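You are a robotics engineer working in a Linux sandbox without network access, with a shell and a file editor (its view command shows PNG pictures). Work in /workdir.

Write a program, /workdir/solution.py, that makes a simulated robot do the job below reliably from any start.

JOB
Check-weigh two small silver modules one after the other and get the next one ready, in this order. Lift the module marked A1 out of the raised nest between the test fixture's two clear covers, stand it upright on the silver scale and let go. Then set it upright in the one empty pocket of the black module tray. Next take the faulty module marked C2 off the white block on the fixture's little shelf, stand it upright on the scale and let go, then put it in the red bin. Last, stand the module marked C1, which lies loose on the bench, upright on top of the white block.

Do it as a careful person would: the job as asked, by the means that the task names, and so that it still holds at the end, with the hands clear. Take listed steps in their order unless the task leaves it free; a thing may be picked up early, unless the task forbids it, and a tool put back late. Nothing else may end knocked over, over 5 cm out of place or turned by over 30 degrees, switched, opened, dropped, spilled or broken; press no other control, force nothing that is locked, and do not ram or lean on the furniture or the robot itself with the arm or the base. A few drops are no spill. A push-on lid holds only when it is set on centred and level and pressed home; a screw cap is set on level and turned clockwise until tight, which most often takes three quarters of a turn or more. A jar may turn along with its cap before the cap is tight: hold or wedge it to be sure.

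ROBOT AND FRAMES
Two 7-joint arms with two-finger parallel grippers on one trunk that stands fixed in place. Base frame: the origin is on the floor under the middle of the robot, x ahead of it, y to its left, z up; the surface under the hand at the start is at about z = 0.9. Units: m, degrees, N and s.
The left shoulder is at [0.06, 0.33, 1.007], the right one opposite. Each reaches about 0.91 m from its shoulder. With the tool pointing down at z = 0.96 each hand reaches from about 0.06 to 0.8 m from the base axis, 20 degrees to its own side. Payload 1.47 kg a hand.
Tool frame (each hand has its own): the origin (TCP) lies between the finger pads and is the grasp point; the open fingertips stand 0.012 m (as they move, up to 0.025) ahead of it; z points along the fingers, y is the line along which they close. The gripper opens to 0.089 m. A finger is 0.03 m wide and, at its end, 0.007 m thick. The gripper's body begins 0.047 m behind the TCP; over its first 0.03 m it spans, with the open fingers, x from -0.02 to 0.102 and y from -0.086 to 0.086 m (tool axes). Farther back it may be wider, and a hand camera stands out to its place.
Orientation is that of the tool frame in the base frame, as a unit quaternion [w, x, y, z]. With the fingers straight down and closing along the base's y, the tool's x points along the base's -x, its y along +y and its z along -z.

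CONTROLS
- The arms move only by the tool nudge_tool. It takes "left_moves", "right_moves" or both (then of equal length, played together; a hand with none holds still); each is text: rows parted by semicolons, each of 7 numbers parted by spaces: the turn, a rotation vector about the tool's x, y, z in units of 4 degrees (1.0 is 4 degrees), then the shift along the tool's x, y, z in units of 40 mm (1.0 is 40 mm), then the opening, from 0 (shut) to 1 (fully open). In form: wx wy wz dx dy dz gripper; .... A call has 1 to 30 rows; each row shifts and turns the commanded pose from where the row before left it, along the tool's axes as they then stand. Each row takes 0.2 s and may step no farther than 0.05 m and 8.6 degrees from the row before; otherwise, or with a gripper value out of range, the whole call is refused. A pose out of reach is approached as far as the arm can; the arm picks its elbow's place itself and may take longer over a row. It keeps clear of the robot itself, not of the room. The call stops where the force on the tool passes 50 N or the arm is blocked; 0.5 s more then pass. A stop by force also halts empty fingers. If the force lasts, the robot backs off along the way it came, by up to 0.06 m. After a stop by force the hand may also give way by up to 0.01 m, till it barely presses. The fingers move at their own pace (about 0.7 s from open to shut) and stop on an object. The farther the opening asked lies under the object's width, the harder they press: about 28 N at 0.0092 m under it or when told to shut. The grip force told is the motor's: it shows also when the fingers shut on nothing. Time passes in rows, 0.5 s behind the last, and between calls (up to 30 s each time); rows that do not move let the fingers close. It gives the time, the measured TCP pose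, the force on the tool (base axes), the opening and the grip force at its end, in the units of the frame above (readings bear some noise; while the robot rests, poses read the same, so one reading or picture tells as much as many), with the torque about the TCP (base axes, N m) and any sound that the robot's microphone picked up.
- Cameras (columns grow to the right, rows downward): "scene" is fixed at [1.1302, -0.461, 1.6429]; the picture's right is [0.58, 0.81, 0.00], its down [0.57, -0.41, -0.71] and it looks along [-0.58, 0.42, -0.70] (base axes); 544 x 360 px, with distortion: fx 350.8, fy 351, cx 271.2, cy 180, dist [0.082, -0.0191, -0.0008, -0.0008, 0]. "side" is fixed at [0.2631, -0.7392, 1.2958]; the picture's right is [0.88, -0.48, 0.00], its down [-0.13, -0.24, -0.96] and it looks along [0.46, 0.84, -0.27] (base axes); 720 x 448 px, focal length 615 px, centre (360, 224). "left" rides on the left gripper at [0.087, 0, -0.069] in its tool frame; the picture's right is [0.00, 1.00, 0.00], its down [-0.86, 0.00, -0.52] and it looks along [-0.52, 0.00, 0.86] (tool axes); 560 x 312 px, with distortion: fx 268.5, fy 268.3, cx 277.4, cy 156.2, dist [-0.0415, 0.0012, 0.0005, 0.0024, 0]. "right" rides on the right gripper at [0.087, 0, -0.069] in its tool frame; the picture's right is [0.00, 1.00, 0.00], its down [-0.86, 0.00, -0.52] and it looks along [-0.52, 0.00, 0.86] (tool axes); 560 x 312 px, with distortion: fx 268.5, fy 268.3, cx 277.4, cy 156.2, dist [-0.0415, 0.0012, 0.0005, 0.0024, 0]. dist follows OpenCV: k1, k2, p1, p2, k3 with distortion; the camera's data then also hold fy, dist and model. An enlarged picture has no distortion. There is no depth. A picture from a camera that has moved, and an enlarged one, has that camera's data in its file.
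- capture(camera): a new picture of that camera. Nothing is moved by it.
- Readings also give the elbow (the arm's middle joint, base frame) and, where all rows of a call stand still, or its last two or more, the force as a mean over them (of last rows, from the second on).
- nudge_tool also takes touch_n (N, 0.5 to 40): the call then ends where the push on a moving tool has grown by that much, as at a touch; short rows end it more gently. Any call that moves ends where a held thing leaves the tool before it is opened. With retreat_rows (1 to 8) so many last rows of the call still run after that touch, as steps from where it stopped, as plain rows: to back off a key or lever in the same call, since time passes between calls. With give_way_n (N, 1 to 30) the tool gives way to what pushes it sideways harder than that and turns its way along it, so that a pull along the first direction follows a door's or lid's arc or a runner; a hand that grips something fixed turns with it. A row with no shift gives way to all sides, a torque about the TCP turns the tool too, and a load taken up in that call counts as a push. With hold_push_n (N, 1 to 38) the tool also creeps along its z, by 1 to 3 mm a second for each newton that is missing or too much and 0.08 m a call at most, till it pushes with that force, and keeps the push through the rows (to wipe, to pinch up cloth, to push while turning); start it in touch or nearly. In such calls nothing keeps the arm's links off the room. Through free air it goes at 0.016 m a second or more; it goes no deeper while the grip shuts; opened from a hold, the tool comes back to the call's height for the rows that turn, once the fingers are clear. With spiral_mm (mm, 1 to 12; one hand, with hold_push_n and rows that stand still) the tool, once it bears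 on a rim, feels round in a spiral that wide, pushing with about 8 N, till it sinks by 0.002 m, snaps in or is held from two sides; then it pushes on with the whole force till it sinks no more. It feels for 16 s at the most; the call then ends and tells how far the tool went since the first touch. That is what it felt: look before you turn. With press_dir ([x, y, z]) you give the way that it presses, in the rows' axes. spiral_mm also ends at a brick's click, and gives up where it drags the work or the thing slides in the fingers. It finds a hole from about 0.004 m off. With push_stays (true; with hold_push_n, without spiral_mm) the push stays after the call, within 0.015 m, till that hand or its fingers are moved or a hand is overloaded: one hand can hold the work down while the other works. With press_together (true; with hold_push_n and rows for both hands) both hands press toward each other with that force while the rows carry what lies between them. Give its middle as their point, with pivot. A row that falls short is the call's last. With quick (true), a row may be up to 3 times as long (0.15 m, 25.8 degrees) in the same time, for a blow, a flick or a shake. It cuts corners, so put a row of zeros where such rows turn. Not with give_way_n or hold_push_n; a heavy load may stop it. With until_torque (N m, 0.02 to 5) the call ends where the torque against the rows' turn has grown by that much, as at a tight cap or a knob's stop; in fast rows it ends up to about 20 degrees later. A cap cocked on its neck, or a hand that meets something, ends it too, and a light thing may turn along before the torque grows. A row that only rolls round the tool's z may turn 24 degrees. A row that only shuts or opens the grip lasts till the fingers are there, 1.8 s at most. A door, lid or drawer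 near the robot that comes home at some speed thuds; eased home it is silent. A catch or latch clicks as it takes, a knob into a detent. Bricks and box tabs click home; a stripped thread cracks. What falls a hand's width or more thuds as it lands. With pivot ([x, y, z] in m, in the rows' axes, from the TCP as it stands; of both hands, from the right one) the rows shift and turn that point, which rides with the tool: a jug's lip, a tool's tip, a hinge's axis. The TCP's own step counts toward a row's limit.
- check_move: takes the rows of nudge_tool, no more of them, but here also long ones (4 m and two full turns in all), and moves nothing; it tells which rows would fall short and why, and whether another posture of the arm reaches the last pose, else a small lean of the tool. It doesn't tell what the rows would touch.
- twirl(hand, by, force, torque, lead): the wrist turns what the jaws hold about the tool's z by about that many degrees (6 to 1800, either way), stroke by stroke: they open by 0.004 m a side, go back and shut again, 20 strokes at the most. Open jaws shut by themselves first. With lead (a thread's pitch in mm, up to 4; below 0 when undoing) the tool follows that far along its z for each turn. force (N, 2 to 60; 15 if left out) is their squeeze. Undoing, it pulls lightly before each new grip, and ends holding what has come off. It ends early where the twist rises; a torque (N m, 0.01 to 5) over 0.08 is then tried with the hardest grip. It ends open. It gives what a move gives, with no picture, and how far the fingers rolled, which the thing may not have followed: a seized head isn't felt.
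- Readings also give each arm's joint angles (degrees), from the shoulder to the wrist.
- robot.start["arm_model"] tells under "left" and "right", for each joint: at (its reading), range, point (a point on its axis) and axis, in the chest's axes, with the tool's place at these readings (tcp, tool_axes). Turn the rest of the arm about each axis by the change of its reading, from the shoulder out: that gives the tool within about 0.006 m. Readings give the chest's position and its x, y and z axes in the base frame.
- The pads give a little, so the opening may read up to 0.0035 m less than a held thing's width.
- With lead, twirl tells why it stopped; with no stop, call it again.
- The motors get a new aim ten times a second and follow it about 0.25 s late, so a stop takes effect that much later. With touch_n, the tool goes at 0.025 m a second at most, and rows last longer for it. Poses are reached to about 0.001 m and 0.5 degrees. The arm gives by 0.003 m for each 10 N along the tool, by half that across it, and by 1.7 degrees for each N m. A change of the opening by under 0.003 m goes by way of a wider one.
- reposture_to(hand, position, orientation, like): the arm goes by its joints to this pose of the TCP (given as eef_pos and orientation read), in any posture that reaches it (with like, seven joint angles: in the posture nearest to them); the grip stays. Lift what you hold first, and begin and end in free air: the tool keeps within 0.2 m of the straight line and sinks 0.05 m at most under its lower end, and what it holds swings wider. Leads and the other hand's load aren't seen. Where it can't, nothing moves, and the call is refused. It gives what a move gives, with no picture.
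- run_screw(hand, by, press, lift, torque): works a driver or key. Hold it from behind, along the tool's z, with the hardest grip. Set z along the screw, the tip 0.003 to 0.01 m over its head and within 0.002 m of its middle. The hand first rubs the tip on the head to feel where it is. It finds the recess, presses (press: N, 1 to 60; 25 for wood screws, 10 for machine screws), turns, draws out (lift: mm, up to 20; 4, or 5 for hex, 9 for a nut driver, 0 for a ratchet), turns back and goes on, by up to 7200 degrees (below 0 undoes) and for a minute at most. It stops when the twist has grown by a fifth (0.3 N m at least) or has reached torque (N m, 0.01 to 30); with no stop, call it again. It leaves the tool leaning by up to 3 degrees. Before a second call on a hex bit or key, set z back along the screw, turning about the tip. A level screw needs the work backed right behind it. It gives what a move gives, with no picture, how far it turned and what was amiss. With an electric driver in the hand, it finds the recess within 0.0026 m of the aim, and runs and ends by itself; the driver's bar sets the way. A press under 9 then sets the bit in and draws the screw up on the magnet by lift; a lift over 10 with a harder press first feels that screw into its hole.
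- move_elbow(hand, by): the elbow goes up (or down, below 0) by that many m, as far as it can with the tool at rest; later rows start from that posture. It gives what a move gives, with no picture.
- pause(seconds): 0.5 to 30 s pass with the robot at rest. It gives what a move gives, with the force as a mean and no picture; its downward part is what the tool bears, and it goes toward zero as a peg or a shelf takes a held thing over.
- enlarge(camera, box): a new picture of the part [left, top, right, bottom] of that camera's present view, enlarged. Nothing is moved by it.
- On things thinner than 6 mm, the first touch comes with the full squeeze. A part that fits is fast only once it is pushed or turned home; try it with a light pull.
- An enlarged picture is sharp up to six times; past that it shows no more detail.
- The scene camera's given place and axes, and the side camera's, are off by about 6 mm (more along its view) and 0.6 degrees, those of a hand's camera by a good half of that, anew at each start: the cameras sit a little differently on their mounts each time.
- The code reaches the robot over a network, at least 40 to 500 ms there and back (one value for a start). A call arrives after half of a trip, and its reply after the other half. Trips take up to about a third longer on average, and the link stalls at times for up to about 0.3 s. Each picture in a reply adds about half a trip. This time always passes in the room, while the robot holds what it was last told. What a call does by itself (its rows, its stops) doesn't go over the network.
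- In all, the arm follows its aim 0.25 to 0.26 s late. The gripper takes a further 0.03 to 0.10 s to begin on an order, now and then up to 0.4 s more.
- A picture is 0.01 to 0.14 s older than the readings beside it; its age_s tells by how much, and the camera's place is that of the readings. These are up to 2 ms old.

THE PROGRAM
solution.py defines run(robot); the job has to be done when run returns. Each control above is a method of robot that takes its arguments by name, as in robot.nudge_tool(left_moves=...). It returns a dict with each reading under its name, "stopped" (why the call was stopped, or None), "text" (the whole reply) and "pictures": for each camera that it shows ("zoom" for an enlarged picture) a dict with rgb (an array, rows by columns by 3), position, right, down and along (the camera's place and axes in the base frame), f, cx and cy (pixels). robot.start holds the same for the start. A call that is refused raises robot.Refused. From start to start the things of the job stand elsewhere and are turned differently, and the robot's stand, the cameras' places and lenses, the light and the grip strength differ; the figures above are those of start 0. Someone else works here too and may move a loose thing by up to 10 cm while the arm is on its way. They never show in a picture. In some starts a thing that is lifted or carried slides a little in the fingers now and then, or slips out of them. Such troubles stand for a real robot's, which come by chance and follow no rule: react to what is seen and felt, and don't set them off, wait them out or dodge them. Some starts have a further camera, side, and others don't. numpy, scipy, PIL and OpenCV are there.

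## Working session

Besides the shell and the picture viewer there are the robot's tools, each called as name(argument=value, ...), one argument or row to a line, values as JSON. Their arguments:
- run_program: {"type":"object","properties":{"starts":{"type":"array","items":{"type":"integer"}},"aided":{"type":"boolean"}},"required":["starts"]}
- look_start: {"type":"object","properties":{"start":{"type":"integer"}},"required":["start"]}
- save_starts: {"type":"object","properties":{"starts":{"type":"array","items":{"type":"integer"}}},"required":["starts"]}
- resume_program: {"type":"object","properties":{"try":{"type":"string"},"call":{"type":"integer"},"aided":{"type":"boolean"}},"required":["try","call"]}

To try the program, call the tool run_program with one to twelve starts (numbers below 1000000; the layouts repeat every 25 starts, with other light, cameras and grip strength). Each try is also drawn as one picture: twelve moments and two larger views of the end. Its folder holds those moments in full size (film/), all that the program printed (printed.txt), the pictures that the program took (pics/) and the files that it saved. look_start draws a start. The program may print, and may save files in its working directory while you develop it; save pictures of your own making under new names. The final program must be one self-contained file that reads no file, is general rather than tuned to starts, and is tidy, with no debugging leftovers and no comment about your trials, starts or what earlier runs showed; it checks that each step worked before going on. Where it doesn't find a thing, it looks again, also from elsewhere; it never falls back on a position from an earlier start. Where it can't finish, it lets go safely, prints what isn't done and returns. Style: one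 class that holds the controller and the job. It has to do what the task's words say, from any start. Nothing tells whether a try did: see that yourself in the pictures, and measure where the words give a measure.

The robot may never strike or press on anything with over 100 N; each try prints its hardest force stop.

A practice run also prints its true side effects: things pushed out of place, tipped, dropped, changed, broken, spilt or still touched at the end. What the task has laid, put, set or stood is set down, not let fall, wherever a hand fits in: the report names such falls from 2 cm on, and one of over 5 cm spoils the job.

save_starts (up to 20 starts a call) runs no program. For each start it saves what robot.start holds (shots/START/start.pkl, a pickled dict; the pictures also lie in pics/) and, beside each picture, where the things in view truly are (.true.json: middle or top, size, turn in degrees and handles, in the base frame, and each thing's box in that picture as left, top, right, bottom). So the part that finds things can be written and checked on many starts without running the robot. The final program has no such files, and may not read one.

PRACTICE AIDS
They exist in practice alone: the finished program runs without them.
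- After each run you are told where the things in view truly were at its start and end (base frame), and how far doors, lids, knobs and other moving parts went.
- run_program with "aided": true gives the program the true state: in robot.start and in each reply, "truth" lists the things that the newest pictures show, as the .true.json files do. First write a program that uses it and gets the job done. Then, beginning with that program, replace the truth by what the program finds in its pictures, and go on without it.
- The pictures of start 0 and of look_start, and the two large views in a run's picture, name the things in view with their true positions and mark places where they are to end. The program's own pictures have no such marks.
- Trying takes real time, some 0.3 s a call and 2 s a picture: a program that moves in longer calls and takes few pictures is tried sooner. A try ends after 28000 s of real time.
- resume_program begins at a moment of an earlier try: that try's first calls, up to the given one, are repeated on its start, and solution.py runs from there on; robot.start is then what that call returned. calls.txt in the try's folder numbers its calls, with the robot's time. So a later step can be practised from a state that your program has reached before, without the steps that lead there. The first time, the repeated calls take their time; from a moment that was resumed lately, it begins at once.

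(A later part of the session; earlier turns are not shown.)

run_program(
  starts=[18,19,20,22,23,24],
  aided=true,
)

```text
start 18: the program ran to its end; ended at 937 s after 389 calls; force stops 0; side effects: spare module was dropped, not set down; picture: runs/015_start18/film.png
truly, at the start (base frame, m): small silver module middle [0.848, -0.229, 0.96], turned 90.0 degrees; bench scale pan top [0.502, -0.05, 0.918], turned -90.0 degrees; corner tray pocket top [0.624, 0.117, 0.904], turned -90.0 degrees; small silver module middle [0.649, -0.08, 0.987], turned 90.0 degrees; red reject bin top [0.404, 0.225, 0.902], turned -59.0 degrees; small silver module middle [0.531, -0.205, 0.914], turned 40.0 degrees; white setting block middle [0.649, -0.08, 0.964], turned 90.0 degrees; red reject bin middle [0.404, 0.225, 0.927], turned -59.0 degrees; bench scale middle [0.484, -0.05, 0.909], turned -90.0 degrees; bench scale tare button middle [0.398, -0.105, 0.919], slid to -0.0 (shut 0.0, open 0.002); small silver module middle [0.624, 0.173, 0.918], turned -88.0 degrees; small silver module middle [0.624, 0.228, 0.918], turned -90.0 degrees; small silver module middle [0.624, 0.283, 0.918], turned -92.0 degrees; black module tray middle [0.654, 0.2, 0.906], turned -90.0 degrees
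truly, at the end (base frame, m): small silver module middle [0.626, 0.118, 0.918], turned 90.0 degrees; bench scale pan top [0.502, -0.05, 0.918], turned -90.0 degrees; corner tray pocket top [0.624, 0.117, 0.904], turned -90.0 degrees; small silver module middle [0.617, -0.109, 0.916], turned -13.0 degrees; small silver module middle [0.531, -0.205, 0.914], turned 40.0 degrees; white setting block middle [0.649, -0.08, 0.964], turned 90.0 degrees; red reject bin middle [0.404, 0.225, 0.927], turned -59.0 degrees; small silver module middle [0.624, 0.282, 0.918], turned -92.0 degrees; bench scale tare button middle [0.398, -0.105, 0.919], slid to -0.0 (shut 0.0, open 0.002); small silver module middle [0.624, 0.227, 0.918], turned -90.0 degrees; green circuit board middle [0.64, 0.581, 0.91], turned 93.0 degrees
truly, parts that move: bench scale tare button slides from 0 (shut) to 2 (open) mm: -0 at the start, -0 to -0 on the way, -0 at the end; insulation test cover turns from 0 (shut) to 100 (open) degrees: -0 at the start, -0 to -0 on the way, -0 at the end; right clamp lever turns from 0 (shut) to 59 (open) degrees: -0 at the start, -0 to -0 on the way, -0 at the end; right clamp bar turns from -3 (shut) to 90 (open) degrees: -1 at the start, -1 to -1 on the way, -1 at the end; programming cover turns from 0 (shut) to 100 (open) degrees: -0 at the start, -0 to -0 on the way, -0 at the end; test probe slides from 0 (shut) to 12 (open) mm: -0 at the start, -0 to -0 on the way, -0 at the end; red emergency stop slides from 0 (shut) to 8 (open) mm: 0 at the start, 0 to 0 on the way, 0 at the end; white reset key slides from 0 (shut) to 4 (open) mm: -0 at the start, -0 to -0 on the way, -0 at the end
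The module slipped out of the fingers.
A1 rests at the scale.
The module slipped out of the fingers.
A1 rests at the tray.
The module slipped out of the fingers.
Not done: C2 to the scale. Stopped because C2 was not found.

start 19: the program ran to its end; ended at 371 s after 190 calls; force stops 0; side effects: none; picture: runs/015_start19/film.png
truly, at the start (base frame, m): small silver module middle [0.898, -0.229, 0.96], turned 90.0 degrees; bench scale pan top [0.567, -0.05, 0.918], turned -90.0 degrees; corner tray pocket top [0.689, 0.117, 0.904], turned -90.0 degrees; small silver module middle [0.699, -0.08, 0.987], turned 90.0 degrees; red reject bin top [0.491, 0.193, 0.902], turned -134.0 degrees; small silver module middle [0.586, -0.215, 0.914], turned 175.0 degrees; white setting block middle [0.699, -0.08, 0.964], turned 90.0 degrees; red reject bin middle [0.491, 0.193, 0.927], turned -134.0 degrees; bench scale tare button middle [0.463, -0.105, 0.919], slid to -0.0 (shut 0.0, open 0.002); bench scale middle [0.549, -0.05, 0.909], turned -90.0 degrees; small silver module middle [0.689, 0.173, 0.918], turned -88.0 degrees
truly, at the end (base frame, m): small silver module middle [0.69, 0.118, 0.918], turned 90.0 degrees; bench scale pan top [0.567, -0.05, 0.918], turned -90.0 degrees; corner tray pocket top [0.689, 0.117, 0.904], turned -90.0 degrees; small silver module middle [0.564, -0.049, 0.932], turned 90.0 degrees; red reject bin top [0.491, 0.193, 0.902], turned -134.0 degrees; small silver module middle [0.586, -0.215, 0.914], turned 175.0 degrees; white setting block middle [0.699, -0.08, 0.964], turned 90.0 degrees; red reject bin middle [0.491, 0.193, 0.927], turned -134.0 degrees; bench scale tare button middle [0.463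, -0.105, 0.919], slid to -0.0 (shut 0.0, open 0.002)
truly, parts that move: bench scale tare button slides from 0 (shut) to 2 (open) mm: -0 at the start, -0 to -0 on the way, -0 at the end; right clamp lever turns from 0 (shut) to 59 (open) degrees: -0 at the start, -0 to -0 on the way, -0 at the end; insulation test cover turns from 0 (shut) to 100 (open) degrees: -0 at the start, -0 to -0 on the way, -0 at the end; right clamp bar turns from -3 (shut) to 90 (open) degrees: -1 at the start, -1 to -1 on the way, -1 at the end; programming cover turns from 0 (shut) to 100 (open) degrees: -0 at the start, -0 to -0 on the way, -0 at the end; red emergency stop slides from 0 (shut) to 8 (open) mm: 0 at the start, 0 to 0 on the way, 0 at the end; white reset key slides from 0 (shut) to 4 (open) mm: -0 at the start, -0 to -0 on the way, -0 at the end; test probe slides from 0 (shut) to 12 (open) mm: -0 at the start, -0 to -0 on the way, -0 at the end
The module slipped out of the fingers.
A1 rests at the scale.
A1 rests at the tray.
The module slipped out of the fingers.
C2 rests at the scale.
Done: A1 and C2 are weighed, A1 is in the tray, C2 in the bin and C1 on the block.

start 20: the program ran to its end; ended at 326 s after 108 calls; force stops 0; side effects: module tipped; picture: runs/015_start20/film.png
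truly, at the start (base frame, m): small silver module middle [0.898, -0.229, 0.96], turned 90.0 degrees; bench scale pan top [0.549, -0.05, 0.918], turned -90.0 degrees; corner tray pocket top [0.671, 0.118, 0.904], turned -90.0 degrees; small silver module middle [0.699, -0.079, 0.987], turned 90.0 degrees; red reject bin top [0.473, 0.181, 0.902], turned -103.0 degrees; small silver module middle [0.598, -0.226, 0.914], turned -98.0 degrees; white setting block middle [0.699, -0.079, 0.964], turned 90.0 degrees; bench scale tare button middle [0.445, -0.105, 0.919], slid to -0.0 (shut 0.0, open 0.002); red reject bin middle [0.473, 0.181, 0.927], turned -103.0 degrees; bench scale middle [0.531, -0.05, 0.909], turned -90.0 degrees; small silver module middle [0.671, 0.173, 0.918], turned -88.0 degrees; small silver module middle [0.671, 0.228, 0.918], turned -90.0 degrees; small silver module middle [0.671, 0.283, 0.918], turned -92.0 degrees
truly, at the end (base frame, m): small silver module middle [0.557, -0.312, 0.914], turned 98.0 degrees; bench scale pan top [0.549, -0.05, 0.918], turned -90.0 degrees; corner tray pocket top [0.671, 0.118, 0.904], turned -90.0 degrees; small silver module middle [0.699, -0.079, 0.987], turned 90.0 degrees; red reject bin top [0.473, 0.181, 0.902], turned -103.0 degrees; small silver module middle [0.598, -0.226, 0.914], turned -98.0 degrees; white setting block middle [0.699, -0.079, 0.964], turned 90.0 degrees; red reject bin middle [0.473, 0.181, 0.927], turned -103.0 degrees; bench scale tare button middle [0.445, -0.105, 0.919], slid to -0.0 (shut 0.0, open 0.002)
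truly, parts that move: bench scale tare button slides from 0 (shut) to 2 (open) mm: -0 at the start, -0 to -0 on the way, -0 at the end; right clamp lever turns from 0 (shut) to 59 (open) degrees: -0 at the start, -0 to -0 on the way, -0 at the end; insulation test cover turns from 0 (shut) to 100 (open) degrees: -0 at the start, -0 to -0 on the way, -0 at the end; right clamp bar turns from -3 (shut) to 90 (open) degrees: -1 at the start, -1 to -1 on the way, -1 at the end; programming cover turns from 0 (shut) to 100 (open) degrees: -0 at the start, -0 to -0 on the way, -0 at the end; red emergency stop slides from 0 (shut) to 8 (open) mm: 0 at the start, 0 to 0 on the way, 0 at the end; test probe slides from 0 (shut) to 12 (open) mm: -0 at the start, -0 to -0 on the way, -0 at the end; left clamp lever turns from 0 (shut) to 59 (open) degrees: -0 at the start, -0 to -0 on the way, -0 at the end
The module slipped out of the fingers.
The module did not touch down where it should; lifting it again.
Not done: A1 to the scale, A1 to the tray, C2 to the scale. Stopped because the arm could not carry the module to its place.

start 22: the program ran to its end; ended at 421 s after 184 calls; force stops 0; side effects: none; picture: runs/015_start22/film.png
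truly, at the start (base frame, m): small silver module middle [0.898, -0.179, 0.96], turned 90.0 degrees; bench scale pan top [0.554, 0.0, 0.918], turned -90.0 degrees; corner tray pocket top [0.676, 0.167, 0.904], turned -90.0 degrees; small silver module middle [0.699, -0.03, 0.987], turned 90.0 degrees; red reject bin top [0.458, 0.45, 0.902], turned 39.0 degrees; small silver module middle [0.605, -0.17, 0.914], turned -13.0 degrees; white setting block middle [0.699, -0.03, 0.964], turned 90.0 degrees; bench scale tare button middle [0.45, -0.055, 0.919], slid to -0.0 (shut 0.0, open 0.002); bench scale middle [0.536, 0.0, 0.909], turned -90.0 degrees
truly, at the end (base frame, m): small silver module middle [0.679, 0.168, 0.918], turned 90.0 degrees; bench scale pan top [0.554, 0.0, 0.918], turned -90.0 degrees; corner tray pocket top [0.676, 0.167, 0.904], turned -90.0 degrees; small silver module middle [0.549, -0.001, 0.932], turned 90.0 degrees; red reject bin top [0.458, 0.45, 0.902], turned 39.0 degrees; small silver module middle [0.605, -0.17, 0.914], turned -13.0 degrees; white setting block middle [0.699, -0.03, 0.964], turned 90.0 degrees; red reject bin middle [0.458, 0.45, 0.927], turned 39.0 degrees; small silver module middle [0.676, 0.332, 0.918], turned -92.0 degrees
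truly, parts that move: bench scale tare button slides from 0 (shut) to 2 (open) mm: -0 at the start, -0 to -0 on the way, -0 at the end; insulation test cover turns from 0 (shut) to 100 (open) degrees: -0 at the start, -0 to -0 on the way, -0 at the end; programming cover turns from 0 (shut) to 100 (open) degrees: -0 at the start, -0 to -0 on the way, -0 at the end; right clamp lever turns from 0 (shut) to 59 (open) degrees: -0 at the start, -0 to -0 on the way, -0 at the end; right clamp bar turns from -3 (shut) to 90 (open) degrees: -1 at the start, -1 to -1 on the way, -1 at the end; red emergency stop slides from 0 (shut) to 8 (open) mm: 0 at the start, 0 to 0 on the way, 0 at the end; test probe slides from 0 (shut) to 12 (open) mm: -0 at the start, -0 to -0 on the way, -0 at the end; white reset key slides from 0 (shut) to 4 (open) mm: -0 at the start, -0 to -0 on the way, -0 at the end
The module slipped out of the fingers.
A1 rests at the scale.
A1 rests at the tray.
The module slipped out of the fingers.
C2 rests at the scale.
Done: A1 and C2 are weighed, A1 is in the tray, C2 in the bin and C1 on the block.

start 23: the program ran to its end; ended at 571 s after 288 calls; force stops 0; side effects: none; picture: runs/015_start23/film.png
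truly, at the start (base frame, m): small silver module middle [0.848, -0.229, 0.96], turned 90.0 degrees; bench scale pan top [0.54, -0.05, 0.919], turned -90.0 degrees; corner tray pocket top [0.662, 0.118, 0.904], turned -90.0 degrees; small silver module middle [0.649, -0.079, 0.987], turned 90.0 degrees; red reject bin top [0.441, 0.278, 0.902], turned 145.0 degrees; small silver module middle [0.572, -0.22, 0.914], turned 90.0 degrees; white setting block middle [0.649, -0.079, 0.964], turned 90.0 degrees; red reject bin middle [0.441, 0.278, 0.927], turned 145.0 degrees; bench scale middle [0.522, -0.05, 0.91], turned -90.0 degrees; bench scale tare button middle [0.436, -0.105, 0.919], slid to -0.0 (shut 0.0, open 0.002); small silver module middle [0.662, 0.173, 0.918], turned -88.0 degrees; small silver module middle [0.662, 0.228, 0.918], turned -90.0 degrees; small silver module middle [0.662, 0.283, 0.918], turned -92.0 degrees
truly, at the end (base frame, m): small silver module middle [0.664, 0.119, 0.918], turned 90.0 degrees; bench scale pan top [0.54, -0.05, 0.919], turned -90.0 degrees; corner tray pocket top [0.662, 0.118, 0.904], turned -90.0 degrees; small silver module middle [0.533, -0.048, 0.933], turned -90.0 degrees; red reject bin top [0.441, 0.278, 0.902], turned 145.0 degrees; small silver module middle [0.572, -0.22, 0.914], turned 90.0 degrees; white setting block middle [0.649, -0.079, 0.964], turned 90.0 degrees; red reject bin middle [0.441, 0.278, 0.927], turned 145.0 degrees; bench scale tare button middle [0.436, -0.105, 0.919], slid to -0.0 (shut 0.0, open 0.002)
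truly, parts that move: bench scale tare button slides from 0 (shut) to 2 (open) mm: -0 at the start, -0 to -0 on the way, -0 at the end; insulation test cover turns from 0 (shut) to 100 (open) degrees: -0 at the start, -0 to -0 on the way, -0 at the end; right clamp lever turns from 0 (shut) to 59 (open) degrees: -0 at the start, -0 to -0 on the way, -0 at the end; right clamp bar turns from -3 (shut) to 90 (open) degrees: -1 at the start, -1 to -1 on the way, -1 at the end; programming cover turns from 0 (shut) to 100 (open) degrees: -0 at the start, -0 to -0 on the way, -0 at the end; test probe slides from 0 (shut) to 12 (open) mm: -0 at the start, -0 to -0 on the way, -0 at the end; red emergency stop slides from 0 (shut) to 8 (open) mm: 0 at the start, 0 to 0 on the way, 0 at the end; white reset key slides from 0 (shut) to 4 (open) mm: -0 at the start, -0 to -0 on the way, -0 at the end
The module slipped out of the fingers.
A1 rests at the scale.
A1 rests at the tray.
The module slipped out of the fingers.
C2 rests at the scale.
Done: A1 and C2 are weighed, A1 is in the tray, C2 in the bin and C1 on the block.

start 24: the program ran to its end; ended at 1161 s after 427 calls; force stops 0; side effects: spare module tipped; spare module was dropped, not set down; picture: runs/015_start24/film.png
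truly, at the start (base frame, m): small silver module middle [0.848, -0.229, 0.96], turned 90.0 degrees; bench scale pan top [0.496, -0.05, 0.918], turned -90.0 degrees; corner tray pocket top [0.618, 0.118, 0.904], turned -90.0 degrees; small silver module middle [0.649, -0.079, 0.987], turned 90.0 degrees; red reject bin top [0.418, 0.248, 0.902], turned -94.0 degrees; small silver module middle [0.565, -0.214, 0.914], turned 95.0 degrees; white setting block middle [0.649, -0.079, 0.964], turned 90.0 degrees; bench scale tare button middle [0.392, -0.105, 0.919], slid to -0.0 (shut 0.0, open 0.002); bench scale middle [0.478, -0.05, 0.909], turned -90.0 degrees; red reject bin middle [0.418, 0.248, 0.927], turned -94.0 degrees
truly, at the end (base frame, m): small silver module middle [0.617, 0.118, 0.918], turned -90.0 degrees; bench scale pan top [0.496, -0.05, 0.918], turned -90.0 degrees; corner tray pocket top [0.618, 0.118, 0.904], turned -90.0 degrees; small silver module middle [0.624, -0.104, 0.916], turned -10.0 degrees; red reject bin top [0.418, 0.248, 0.902], turned -94.0 degrees; small silver module middle [0.565, -0.214, 0.914], turned 95.0 degrees; white setting block middle [0.649, -0.079, 0.964], turned 90.0 degrees; red reject bin middle [0.418, 0.248, 0.927], turned -94.0 degrees; small silver module middle [0.618, 0.283, 0.918], turned -92.0 degrees; bench scale tare button middle [0.392, -0.105, 0.919], slid to -0.0 (shut 0.0, open 0.002); small silver module middle [0.618, 0.228, 0.918], turned -90.0 degrees; green circuit board middle [0.634, 0.581, 0.91], turned 93.0 degrees
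truly, parts that move: bench scale tare button slides from 0 (shut) to 2 (open) mm: -0 at the start, -0 to -0 on the way, -0 at the end; insulation test cover turns from 0 (shut) to 100 (open) degrees: -0 at the start, -0 to -0 on the way, -0 at the end; right clamp lever turns from 0 (shut) to 59 (open) degrees: -0 at the start, -0 to -0 on the way, -0 at the end; right clamp bar turns from -3 (shut) to 90 (open) degrees: -1 at the start, -1 to -1 on the way, -1 at the end; programming cover turns from 0 (shut) to 100 (open) degrees: -0 at the start, -0 to -0 on the way, -0 at the end; test probe slides from 0 (shut) to 12 (open) mm: -0 at the start, -0 to -0 on the way, -0 at the end; red emergency stop slides from 0 (shut) to 8 (open) mm: 0 at the start, 0 to 0 on the way, 0 at the end; white reset key slides from 0 (shut) to 4 (open) mm: -0 at the start, -0 to -0 on the way, -0 at the end
The module slipped out of the fingers.
A1 rests at the scale.
The module slipped out of the fingers.
A1 rests at the tray.
The module slipped out of the fingers.
Not done: C2 to the scale. Stopped because C2 was not found.
```

```bash
cd /workdir && cat mk.sh && wc -l src/*.py && cat src/c_job.py
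```

```text
#!/bin/bash
cd /workdir
if [ "$1" = final ]; then cat src/a_vision.py src/b_world.py src/c_job.py > solution.py
else cat src/a_vision.py src/b_world.py src/c_job.py src/d_log.py $1 > solution.py; fi
python -m py_compile solution.py
  406 src/a_vision.py
  199 src/b_world.py
  596 src/c_job.py
   73 src/d_log.py
   29 src/e_drop.py
   27 src/f_slip.py
 1330 total
# ---------------------------------------------------------------- the job

STEPS = [("A1", "scale"), ("A1", "tray"), ("C2", "scale"), ("C2", "bin"), ("C1", "block")]
LIKELY, SURE, SURE_UPRIGHT = 0.2, 0.21, 0.28
APPROACH_GAP, RELEASE_GAP = 0.014, 0.008
CROWDING_COST, HOPELESS = 40 / MM, 1200


class CheckWeighing:
    """Looks, plans and moves; one hand works at a time while the other is parked."""

    def __init__(self, robot):
        self.robot = robot
        self.reply = robot.start
        self.opening = dict.fromkeys(SIDES, FULL_OPENING)
        self.correction = dict.fromkeys(SIDES, np.eye(4))
        self.posture = {}
        self.working = None
        self.holding = False
        self.things = {}
        self.modules = {}
        self.pocket = None
        self.first_survey = []
        self.blocked = []
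        self.unseen = None

    def run(self):
        done = 0
        try:
            self.set_up()
            for name, place in STEPS:
                self.deliver(name, place)
                done += 1
            for name, place in dict(STEPS[:-1]).items():
                self.deliver(name, place)
            print("Done: A1 and C2 are weighed, A1 is in the tray, C2 in the bin and C1 on the block.")
        except (RuntimeError, self.robot.Refused) as trouble:
            left = ", ".join(f"{name} to the {place}" for name, place in STEPS[done:])
            print(f"Not done: {left or 'the last check'}. Stopped because {trouble}.")
        self.withdraw()

    def set_up(self):
        """Turn the cameras toward the work, survey the bench and find everything."""
        for hand, side in SIDES.items():
            quarter = 90 * side * np.sign(self.reply[f"{hand}_joint angles"][6])
            self.move(hand, [pose((0.36, 0.36 * side, 1.22), tool_rotation(quarter, 0)), self.parked(hand)])
            self.posture[hand] = list(self.reply[f"{hand}_joint angles"])
        pictures = self.survey()
        for hand in SIDES:
            self.calibrate(hand, [p for p, (owner, _) in zip(pictures, LOOKOUTS) if owner == hand])
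        self.first_survey = [self.corrected(hand, p) for p, (hand, _) in zip(pictures, LOOKOUTS)]
        views = self.wide_views(self.first_survey)
        for name in ("fixture", "scale", "tray", "bin"):
            self.things[name] = self.search_bench(name, views)
        self.find("fixture")
        self.things["block"] = self.things["fixture"] @ pose(BLOCK_TOP)
        self.modules = {"A1": self.things["fixture"] @ pose(NEST), "C2": self.things["block"]}
        self.locate("C1")
        self.find_empty_pocket()

    def deliver(self, name, place):
        """Move the module until it is seen resting at its place."""
        for _ in range(10):
            self.find(place)
            self.locate(name)
            if self.rests_at(name, place):
                print(f"{name} rests at the {place}.")
                return
            self.transfer(name, place)
        raise RuntimeError(f"{name} did not come to rest at the {place}")

    def withdraw(self):
        """Set down what is held and park."""
        if self.holding:
            tool = self.tool(self.working)
            self.move(self.working, [shifted(tool, (BENCH - tool[2, 3]) * Z)], step=0.004, touch=3)
            self.let_go(self.working, self.reply[f"{self.working}_opening"] + APPROACH_GAP)
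        self.use(None)

    # ------------------------------------------------------------ what is where

    def heights(self, without=()):
        solids = [(frame, THINGS[name].solids) for name, frame in self.things.items()]
        for module in [*self.tray_modules(), *(m for name, m in self.modules.items() if name not in without)]:
            yaw = heading(module) if abs(module[2, 0]) < 0.7 else 0
            frame = pose(module[:3, 3], turn(Z, yaw))
            points = placed(np.linalg.inv(frame) @ module, HULL) / MM
            low, high = points.min(0), points.max(0)
            solids.append((frame, [(low[0], high[0], low[1], high[1], high[2])]))
        if self.pocket is not None:
            x, y, z = self.pocket / MM
            solids[list(self.things).index("tray")] = (
                self.things["tray"], THINGS["tray"].solids + [(x - 20, x + 20, y - 13, y + 13, z)])
        return relief(solids)

    def tray_modules(self):
        if "tray" not in self.things:
            return []
        return [self.things["tray"] @ pose(p) for p in POCKETS if not np.array_equal(p, self.pocket)]

    def apart_from_others(self, name, points, axes=2):
        """Which points lie clear of the other modules."""
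        others = middle_of(np.array(self.tray_modules() + [m for key, m in self.modules.items() if key != name]))
        return np.linalg.norm((points[..., None, :] - others)[..., :axes], axis=-1).min(-1) > 0.022

    def site(self, place):
        return self.things[place] @ pose(SITES[place].middle or self.pocket)

    def rests_at(self, name, place):
        local = np.linalg.inv(self.site(place)) @ self.modules[name]
        inside = np.all(np.abs(middle_of(local)[:2]) < SITES[place].slack)
        if place == "bin":
            return inside and middle_of(local)[2] < 0.03
        return inside and lean(local) < 8 and abs(local[2, 3]) < 0.005

    # ------------------------------------------------------------ cameras

    def read_picture(self, hand, data):
        axes = Rotation.from_matrix(np.column_stack([data["right"], data["down"], data["along"]])).as_matrix()
        lens = np.array([data["f"], data.get("fy", data["f"]), data["cx"], data["cy"]])
        return self.corrected(hand, Picture(data["rgb"], pose(data["position"], axes), lens,
                                            data.get("dist", np.zeros(5)), self.tool(hand),
                                            self.reply[f"{hand}_opening"]))

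    def corrected(self, hand, picture):
        return picture._replace(camera=picture.tool @ self.correction[hand] @ np.linalg.inv(picture.tool)
                                @ picture.camera)

    def capture(self, hand):
        return self.read_picture(hand, self.robot.capture(camera=hand)["pictures"][hand])

    def enlarge(self, hand, picture, point):
        """An enlarged picture of the part of the present view round point."""
        size = np.array(picture.rgb.shape[1::-1])
        half = size / 2 * min(1, 0.2 * picture.lens[0] / np.linalg.norm(point - picture.camera[:3, 3]) / size[1])
        middle = np.clip(project(picture, point), half, size - half)
        box = [int(value) for value in (*(middle - half), *(middle + half))]
        return self.read_picture(hand, self.robot.enlarge(camera=hand, box=box)["pictures"]["zoom"])

    def calibrate(self, hand, pictures):
        """Correct the camera's given place by where it sees its own fingers."""
        results = []
        for picture in pictures:
            model, steps = finger_shape(picture.opening), around(0.01, 0.002)
            seen = view(picture, placed(picture.tool, [model.centre])[0], 0.075, hide_fingers=False)
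            found = fit(model, [seen], shifted(picture.tool, grid(steps, steps, steps)), 0.0016, SLIDING)
            results.append((found.score, np.linalg.inv(found.pose) @ picture.tool))
        score, correction = max(results, key=lambda result: result[0])
        if score > 0.3:
            self.correction[hand] = correction

    def look(self, point, distance, offset=(0, 0, 0), hand=None):
        """Bring a camera over point and take a picture; returns the hand and the picture."""
        heights = widened(self.heights(), 0.015)
        if self.holding:
            hand = self.working
        options = []
        for side in [hand] if hand else SIDES:
            for yaw, tilt in grid([0, -25, 25], [31, 22, 37, 43, 49, 55]):
                rotation = tool_rotation(yaw, tilt)
                tool = pose(point + np.array(offset) - rotation @ (distance * CAMERA_AXIS + CAMERA_PLACE), rotation)
                rise = max(0, 0.03 - clearance(heights, tool, hand_points(FULL_OPENING)))
                tool = shifted(tool, rise * Z)
                if rise < 0.1 and in_reach(side, tool):
                    crossing = max(0, -SIDES[side] * tool[1, 3])
                    cost = abs(tilt - 31) + abs(yaw) + 200 * rise + 60 * crossing + 6 * (side != self.working)
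                    options.append((cost, side, tool))
        if not options:
            raise RuntimeError("a place that had to be looked at is out of reach")
        _, hand, tool = min(options, key=lambda option: option[0])
        self.travel(hand, tool, FULL_OPENING)
        return hand, self.capture(hand)

    def survey(self, offset=(0, 0, 0)):
        return [self.look(np.append(spot, BENCH), 0.43, offset, hand)[1] for hand, spot in LOOKOUTS]

    def survey_again(self):
        """Pictures from exactly the places of the first survey."""
        pictures = []
        for (hand, _), first in zip(LOOKOUTS, self.first_survey):
            self.travel(hand, first.tool, FULL_OPENING)
            self.settle(hand, first.tool)
            pictures.append(self.capture(hand))
        return pictures

    @staticmethod
    def wide_views(pictures):
        return [view(p, np.append(p.camera[:2, 3] + (0.04, 0), BENCH + 0.02), 0.38) for p in pictures]

    # ------------------------------------------------------------ finding things

    @staticmethod
    def search_bench(name, views):
        yaws = np.arange(-90, 90, 12) if name == "bin" else around(28, 4 if name == "fixture" else 7)
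        positions = grid(np.arange(0.25, 1.05, 0.016), np.arange(-0.55, 0.7, 0.016), [BENCH])
        seeds = pose(positions[:, None], turn(Z, yaws)).reshape(-1, 4, 4)
        return fit(THINGS[name].model, views, seeds, 0.012, LEVEL, 24).pose

    def find(self, name):
        """Update a thing's pose from close by, looking from other places if need be; returns the picture."""
        thing = THINGS[name]
        reach = 0.03 if name == "block" else 0.12
        tolerance = thing.model.radius / 12
        for attempt, offset in enumerate([(-0.03, 0, 0), (-0.04, -0.07, 0), (-0.03, 0.07, 0), (-0.03, 0, 0)]):
            if attempt > 1 and name != "block" and not self.holding:
                self.things[name] = self.search_bench(name, self.wide_views(self.survey(offset)))
            centre = placed(self.things[name], [thing.model.centre])[0]
            _, picture = self.look(centre, thing.distance, offset)
            seen = view(picture, centre, reach + 2 * thing.model.radius)
            seeds = scattered(self.things[name], reach, tolerance, around(30, 6))
            found = fit(thing.model, [seen], seeds, tolerance, LEVEL, 24)
            if found.score > thing.sure:
                self.things[name] = found.pose
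                return picture
        raise RuntimeError(f"the {name} was not found")

    def find_empty_pocket(self):
        """The one pocket that looks even, where the others show a label and a connector."""
        for _ in range(3):
            picture = self.find("tray")
            middles = placed(self.things["tray"], POCKETS + 0.015 * Z)
            spreads = [plan_image(picture, middle, 0.017, MM)[0][..., 0].std() for middle in middles]
            lowest, second = np.sort(spreads)[:2]
            if lowest < 0.7 * second:
                self.pocket = POCKETS[np.argmin(spreads)]
                return
        raise RuntimeError("the tray's empty pocket was not found")

    def locate(self, name):
        for spot in self.likely_spots(name):
            found = self.inspect(name, spot)
            if found is not None:
                self.modules[name] = found
                return
        raise RuntimeError(f"{name} was not found")

    def likely_spots(self, name):
        """Where the module may be: near its last place, where the bench has changed, or anywhere."""
        if name in self.modules:
            last = middle_of(self.modules.pop(name))
            _, picture = self.look(last, 0.26)
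            found = self.upright_fit(name, [view(picture, last, 0.16)], last + disc(0.12, 0.004), 0.003)
            if found.score > LIKELY:
                yield middle_of(found.pose)
            pictures = self.survey_again()
            yield from self.changed_spots(name, pictures, last)
            yield self.on_surface(picture, last)
        else:
            pictures = self.first_survey
        yield from self.upright_spots(name, pictures)
        yield from self.upright_spots(name, self.survey((-0.05, 0.06, 0)))

    def changed_spots(self, name, pictures, last):
        """Where the bench differs from the first survey, marked and near changes first."""
        ranked = []
        for before, after in zip(self.first_survey, pictures):
            for strength, point in changes(before, after):
                spot = self.on_surface(after, point)
                if self.apart_from_others(name, spot, 3):
                    ranked.append((np.linalg.norm((spot - last)[:2]) - 0.15 * strength, spot))
        spots = []
        for _, spot in sorted(ranked, key=lambda entry: entry[0]):
            if all(np.linalg.norm(spot - other) > 0.025 for other in spots):
                spots.append(spot)
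        return spots[:8]

    def upright_spots(self, name, pictures):
        views = self.wide_views(pictures)
        points = grid(np.arange(0.3, 0.85, 0.006), np.arange(-0.5, 0.55, 0.006), [BENCH])
        points = points[height_at(widened(self.heights(), 0.01), points) < BENCH + 0.02]
        for _ in range(3):
            spot = middle_of(self.upright_fit(name, views, points, 0.004).pose)
            yield spot
            points = points[np.linalg.norm((points - spot)[:, :2], axis=1) > 0.04]

    def on_surface(self, picture, point):
        """Where the line of sight through point comes down to a module's height."""
        eye = picture.camera[:3, 3]
        ray = eye + np.outer(np.linspace(0.5, 1.4, 300), point - eye)
        return ray[np.argmax(ray[:, 2] < height_at(self.heights(), ray) + 0.014)]

    def upright_fit(self, name, views, points, tolerance):
        points = np.column_stack([points[:, :2], height_at(self.heights(self.modules), points)])
        points = points[self.apart_from_others(name, points)]
        if not len(points):
            return Fit(None, 0)
        seeds = pose(points[:, None], turn(Z, np.arange(0, 360, 15))).reshape(-1, 4, 4)
        return fit(MODULE, views, seeds, tolerance, LEVEL, 24)

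    def inspect(self, name, spot):
        """The pose of a module near spot, from enlarged pictures; None if there is none."""
        views, hand = [], None
< truncated lines 306-331 >
... middle_of(poses) - views[0].eye
            seeds += [shifted(poses, (other - level) * rays / rays[:, 2:])
                      for other in np.arange(low, high + 0.007, 0.006) if abs(other - level) < 0.035]
        seeds = np.concatenate(seeds)
        ways = np.digitize(lean(seeds), [50, 140])
        found = max((agreed_fit(MODULE, views, fit(MODULE, views, seeds[ways == way], 0.003, FREE, 60).pose)
                     for way in np.unique(ways)), key=lambda result: result.score)
        if found.score > SURE and self.apart_from_others(name, middle_of(found.pose), 3):
            return found.pose
        return None

    # ------------------------------------------------------------ planning a transfer

    def free_spots(self, name):
        """The nearest patches of bare bench with room for a regrasp."""
        side = self.things["fixture"][1, 3]
        points = grid(np.arange(0.44, 0.61, 0.02), np.arange(side - 0.14, side + 0.6, 0.02), [BENCH])
        points = points[height_at(widened(self.heights([name]), 0.06), points) < BENCH + MM]
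        bare = scores(FREE_SPOT, self.wide_views(self.first_survey), pose(points), 0.002)
        order = np.argsort(np.linalg.norm(points - self.modules[name][:3, 3], axis=1) - 2 * bare)
        spots = []
        for point in points[order]:
            if len(spots) < 3 and all(np.linalg.norm(point - spot) > 0.07 for spot in spots):
                spots.append(point)
        return spots

    def options(self, name, goals, penalties, tips):
        """Ways to bring the module to one of the goals, as (cost, hand, axis, rotation, goal), best first."""
        module, out = self.modules[name], []
        for axis, rotation in grip_rotations(module):
            grip = pose(MIDDLE - 0.018 * module[:3, :3].T @ rotation[:, 2], module[:3, :3].T @ rotation)
            first = tool_angles(rotation)
            for tip in tips:
                ends = goals @ pose(rotation=turn(np.eye(3)[axis], tip))
                ends[:, 2, 3] += goals[:, 2, 3] - placed(ends, HULL)[..., 2].min(1)
                level = (np.abs(ends[:, 2, axis]) < 0.1) & ((ends @ grip)[:, 2, 2] < -0.49)
                if not level.any():
                    continue
                ends = ends[level]
                last = tool_angles((ends @ grip)[:, :3, :3])
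                costs = (penalties[level] + 1.5 * abs(tip) + 15 * (axis != 1)
                         + 0.25 * (abs(first[1] - 12) + np.abs(last[:, 1] - 12))
                         + 0.1 * (abs(first[0]) + np.abs(last[:, 0])))
                for hand, side in SIDES.items():
                    tools = np.stack(np.broadcast_arrays(module @ grip, ends @ grip))
                    possible = (in_reach(hand, tools) & in_reach(hand, shifted(tools, 0.045 * Z))).all(0)
                    possible &= (last[:, 1] > -31) & (np.maximum(abs(first[0]), np.abs(last[:, 0])) < 160)
                    effort = costs + 30 * np.maximum(-side * tools[..., 1, 3], 0).sum(0) + 3 * (hand != self.working)
                    out += [(effort[i], hand, axis, rotation, ends[i]) for i in np.flatnonzero(possible)]
        return sorted(out, key=lambda option: option[0])

    def plans(self, name, goals, penalties, tips, final):
        """Options with their best grips, as (cost, plan)."""
        heights, module = widened(self.heights([name]), MAP_CELL), self.modules[name]
        at_source, plans = {}, []
        for cost, hand, axis, rotation, goal in self.options(name, goals, penalties, tips):
            if len(plans) > 20 and cost + 40 > min(entry[0] for entry in plans):
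                break
            key, width = rotation.tobytes(), GRIPS[axis][:2]
            if key not in at_source:
                grips, held = pad_places(module, axis, rotation)
                costs = 80 * (1 - held) + CROWDING_COST * crowding(heights, module @ grips, width[1] + APPROACH_GAP)
                for tool in self.blocked:
                    if turn_between(tool, rotation) < 12:
                        costs += 300 * (apart(tool, module @ grips) < 0.01)
                at_source[key] = grips[costs < HOPELESS], costs[costs < HOPELESS]
            grips, costs = at_source[key]
            if len(grips):
                costs = costs + CROWDING_COST * crowding(heights, goal @ grips, width[1] + RELEASE_GAP)
                plans.append((cost + costs.min(), Plan(hand, grips[costs.argmin()], width, goal, final)))
        return plans

    def plan(self, name, place):
        """Straight to the place if that can be done; else to the bare bench, more upright than before."""
        goals = self.site(place) @ pose(rotation=turn(Z, SITES[place].turns))
        plans = self.plans(name, goals, np.zeros(len(goals)), [0], True)
        if all(cost > 170 for cost, _ in plans):
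            asides = [(pose(spot, turn(Z, yaw) @ rest), 90 * steps + 5 * rank)
                      for rank, spot in enumerate(self.free_spots(name))
                      for steps, rest in RESTS for yaw in (-45, 0, 45, 90, 135, 180, 225, 270)]
            if asides:
                goals, penalties = map(np.array, zip(*asides))
                plans += self.plans(name, goals, penalties, [0, -10, 10, -20, 20], False)
        for cost, plan in sorted(plans, key=lambda entry: entry[0])[:20]:
            if cost < 2 * HOPELESS and self.can_follow(plan.hand, [self.modules[name] @ plan.grip, plan.goal @ plan.grip]):
                return plan
        raise RuntimeError(f"{name} lies where it cannot be gripped")

    def can_follow(self, hand, tools):
        self.use(hand)
        path = [self.tool(hand)]
        for tool in tools:
            over, fractions = shifted(tool, 0.04 * Z), np.linspace(0, 1, 9)[1:]
            start = path[-1]
            path += [*pose(start[:3, 3] + np.outer(fractions, over[:3, 3] - start[:3, 3]),
                           swing(start, over, fractions)), tool, over]
        rows = rows_along(path[0], path[1:], self.opening[hand], 1, 90)
        return "fall short" not in self.robot.check_move(**{f"{hand}_moves": "; ".join(rows)})["text"]

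    # ------------------------------------------------------------ handling a module

    def transfer(self, name, place):
        """One try at moving the module; what came of it is for the next look to tell."""
        plan = self.plan(name, place)
        if not self.pick(name, plan):
            return
        source, on_site = self.modules.pop(name), np.linalg.inv(self.site(place)) @ plan.goal
        for attempt in range(4):
            back = attempt == 3
            goal = source if back else self.site(place) @ on_site if plan.final else plan.goal
            if not self.carry(plan, goal):
                break
            picture = self.capture(plan.hand)
            plan = plan._replace(grip=self.grip_seen(picture, plan.grip))
            if back or not plan.final or attempt > 0 or self.still_there(place, picture):
                if self.set_down(plan, goal, insist=back) or not self.holds(plan):
                    break
            if plan.final:
                self.find(place)
        self.modules[name] = self.tool(plan.hand) @ np.linalg.inv(plan.grip)
        self.let_go(plan.hand, plan.width[1] + RELEASE_GAP)

    def pick(self, name, plan):
        """Come down round the module, checking on the way that it is still there, and grip it."""
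        hand = plan.hand
        self.travel(hand, shifted(self.modules[name] @ plan.grip, 0.04 * Z), plan.width[1] + APPROACH_GAP)
        if not self.follow(name, hand, 0.008):
            return False
        self.settle(hand, shifted(self.modules[name] @ plan.grip, 0.03 * Z))
        aim = self.modules[name] @ plan.grip
        self.move(hand, [aim], step=0.004, touch=4)
        if apart(self.tool(hand), aim) > 0.005:
            self.blocked.append(aim)
        elif self.follow(name, hand, 0.004):
            self.settle(hand, self.modules[name] @ plan.grip, touch=4)
            self.set_opening(hand, 0)
            self.holding, self.unseen = self.holds(plan), None
        if not self.holding:
            print(f"{name} was not where the hand came down; looking again.")
            self.let_go(hand, plan.width[1] + APPROACH_GAP)
        return self.holding

    def follow(self, name, hand, reach):
        """Refine the module's pose from the hand's present view; False if it may be gone.

        A module that was missed in the same place before, and then found there again, is only hidden.
        """
        module = self.modules[name]
        seen = view(self.capture(hand), middle_of(module), 0.05)
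        found = fit(MODULE, [seen], scattered(module, reach, 0.002, around(8, 8)), 0.0015, LEVEL, 6)
        if found.score > 0.15:
            self.modules[name] = found.pose
            return True
        hidden = self.unseen is not None and apart(self.unseen, module) < 0.004
        self.unseen = module
        return hidden

    def holds(self, plan):
        return plan.width[0] - 0.006 < self.reply[f"{plan.hand}_opening"] < plan.width[1] + 0.004

    def carry(self, plan, goal):
        """Lift the module and take it over goal by a low way; False if it left the fingers."""
        load = placed(np.linalg.inv(plan.grip), HULL)
        points = np.concatenate([hand_points(plan.width[0]), load])
        for _ in range(3):
            path = route(plan.hand, widened(self.heights(), 0.006), self.tool(plan.hand), goal @ plan.grip, points,
                         0.012, lambda _, rotations: BENCH + 0.033 - (rotations[:, 2] @ load.T).min(1))
            arrived = self.move(plan.hand, [*path[:-1:2], path[-1]], step=0.025)
            if "left the tool" in (self.reply["stopped"] or "") or not self.holds(plan):
                print("The module slipped out of the fingers.")
                return False
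            if arrived:
                return True
        raise RuntimeError("the arm could not carry the module to its place")

    def grip_seen(self, picture, grip):
        """The grip as the picture shows it, in case the module has slid between the pads."""
        expected = picture.tool @ np.linalg.inv(grip)
        middle, (across, closing, along) = middle_of(expected), picture.tool[:3, :3].T
        seen, steps = view(picture, middle, 0.05), around(0.009, 0.003)
        rotations = turn(closing, around(21, 7)) @ expected[:3, :3]
        middles = middle + grid(steps, steps) @ np.array([across, along])
        seeds = pose(middles[:, None] - rotations @ MIDDLE, rotations).reshape(-1, 4, 4)
        freedom = np.array([[*across, 0, 0, 0], [*along, 0, 0, 0], [*closing / 3, 0, 0, 0], [0, 0, 0, *closing]])
        slid = fit(MODULE, [seen], seeds, 0.002, freedom)
        kept = fit(MODULE, [seen], expected[None], 0.0005, LEVEL)
        best = slid if slid.score > kept.score + 0.04 else kept
        return np.linalg.inv(best.pose) @ picture.tool if best.score > 0.15 else grip

    def still_there(self, place, picture):
        model, frame = THINGS[place].model, self.things[place]
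        seen = view(picture, placed(frame, [model.centre])[0], 0.13)
        return fit(model, [seen], scattered(frame, 0.003, 0.003, [0]), 0.002, LEVEL).score > 0.07

    def set_down(self, plan, goal, insist):
        """Lower the module until it touches; False if that happens at the wrong height."""
        hand, aim = plan.hand, goal @ plan.grip
        start = self.tool(hand)
        above = shifted(aim, (start[2, 3] - aim[2, 3]) * Z)
        self.settle(hand, above)
        if self.move(hand, [shifted(aim, 0.008 * Z)], step=0.005, touch=3):
            self.settle(hand, shifted(aim, 0.006 * Z), touch=3)
            self.move(hand, [shifted(aim, -0.01 * Z)], step=0.001, touch=3)
        if insist or not self.holds(plan):
            return insist
        if self.reply["stopped"] and abs(self.tool(hand)[2, 3] - aim[2, 3]) < 0.007:
            return True
        print("The module did not touch down where it should; lifting it again.")
        self.move(hand, [above], step=0.01)
        return False

    def let_go(self, hand, opening):
        self.set_opening(hand, min(opening, FULL_OPENING))
        self.holding = False
        self.move(hand, [shifted(self.tool(hand), 0.04 * Z)], step=0.01)

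    # ------------------------------------------------------------ moving

    def tool(self, hand):
        w, x, y, z = self.reply[f"{hand}_orientation"]
        return pose(self.reply[f"{hand}_eef_pos"], Rotation.from_quat([x, y, z, w]).as_matrix())

    @staticmethod
    def parked(hand):
        return pose((0.36, 0.42 * SIDES[hand], 1.22), tool_rotation(0, 25))

    def move(self, hand, poses, step=0.04, touch=None):
        """Move through the poses; True if the last was reached without a stop."""
        rows = rows_along(self.tool(hand), poses, self.opening[hand], step, 8)
        guard = {"touch_n": touch} if touch else {}
        for start in range(0, len(rows), 30):
            self.reply = self.robot.nudge_tool(**{f"{hand}_moves": "; ".join(rows[start:start + 30])}, **guard)
            if self.reply["stopped"]:
                return False
        return apart(self.tool(hand), poses[-1]) < 0.008

    def settle(self, hand, goal, touch=None):
        """Take out the few millimetres that a long move leaves."""
        for _ in range(3):
            tool = self.tool(hand)
            if apart(tool, goal) < 0.001 and turn_between(tool, goal) < 1:
                return
            if not self.move(hand, [goal], step=0.005, touch=touch):
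                return

    def set_opening(self, hand, opening):
        self.opening[hand] = opening
        self.move(hand, [self.tool(hand)] * 2)

    def travel(self, hand, goal, opening):
        """Go to goal well clear of everything, the other hand parked."""
        self.use(hand)
        if not self.holding:
            self.opening[hand] = opening
        for _ in range(2):
            start = self.tool(hand)
            if apart(start, goal) < 0.01 and turn_between(start, goal) < 3:
                return
            path = route(hand, widened(self.heights(), 0.015), start, goal, hand_points(FULL_OPENING),
                         0.04, lambda positions, _: positions[:, 2])
            self.move(hand, [*path[:-1:3], path[-1], goal])

    def use(self, hand):
        """Make this the working hand, after parking the other in its usual posture."""
        other = self.working
        if other and other != hand:
            self.travel(other, self.parked(other), FULL_OPENING)
            if np.abs(np.subtract(self.reply[f"{other}_joint angles"], self.posture[other])).max() > 60:
                try:
                    self.reply = self.robot.reposture_to(
                        hand=other, position=list(self.reply[f"{other}_eef_pos"]),
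                        orientation=list(self.reply[f"{other}_orientation"]), like=self.posture[other])
                except self.robot.Refused:
                    pass
        self.working = hand


def run(robot):
    CheckWeighing(robot).run()
```

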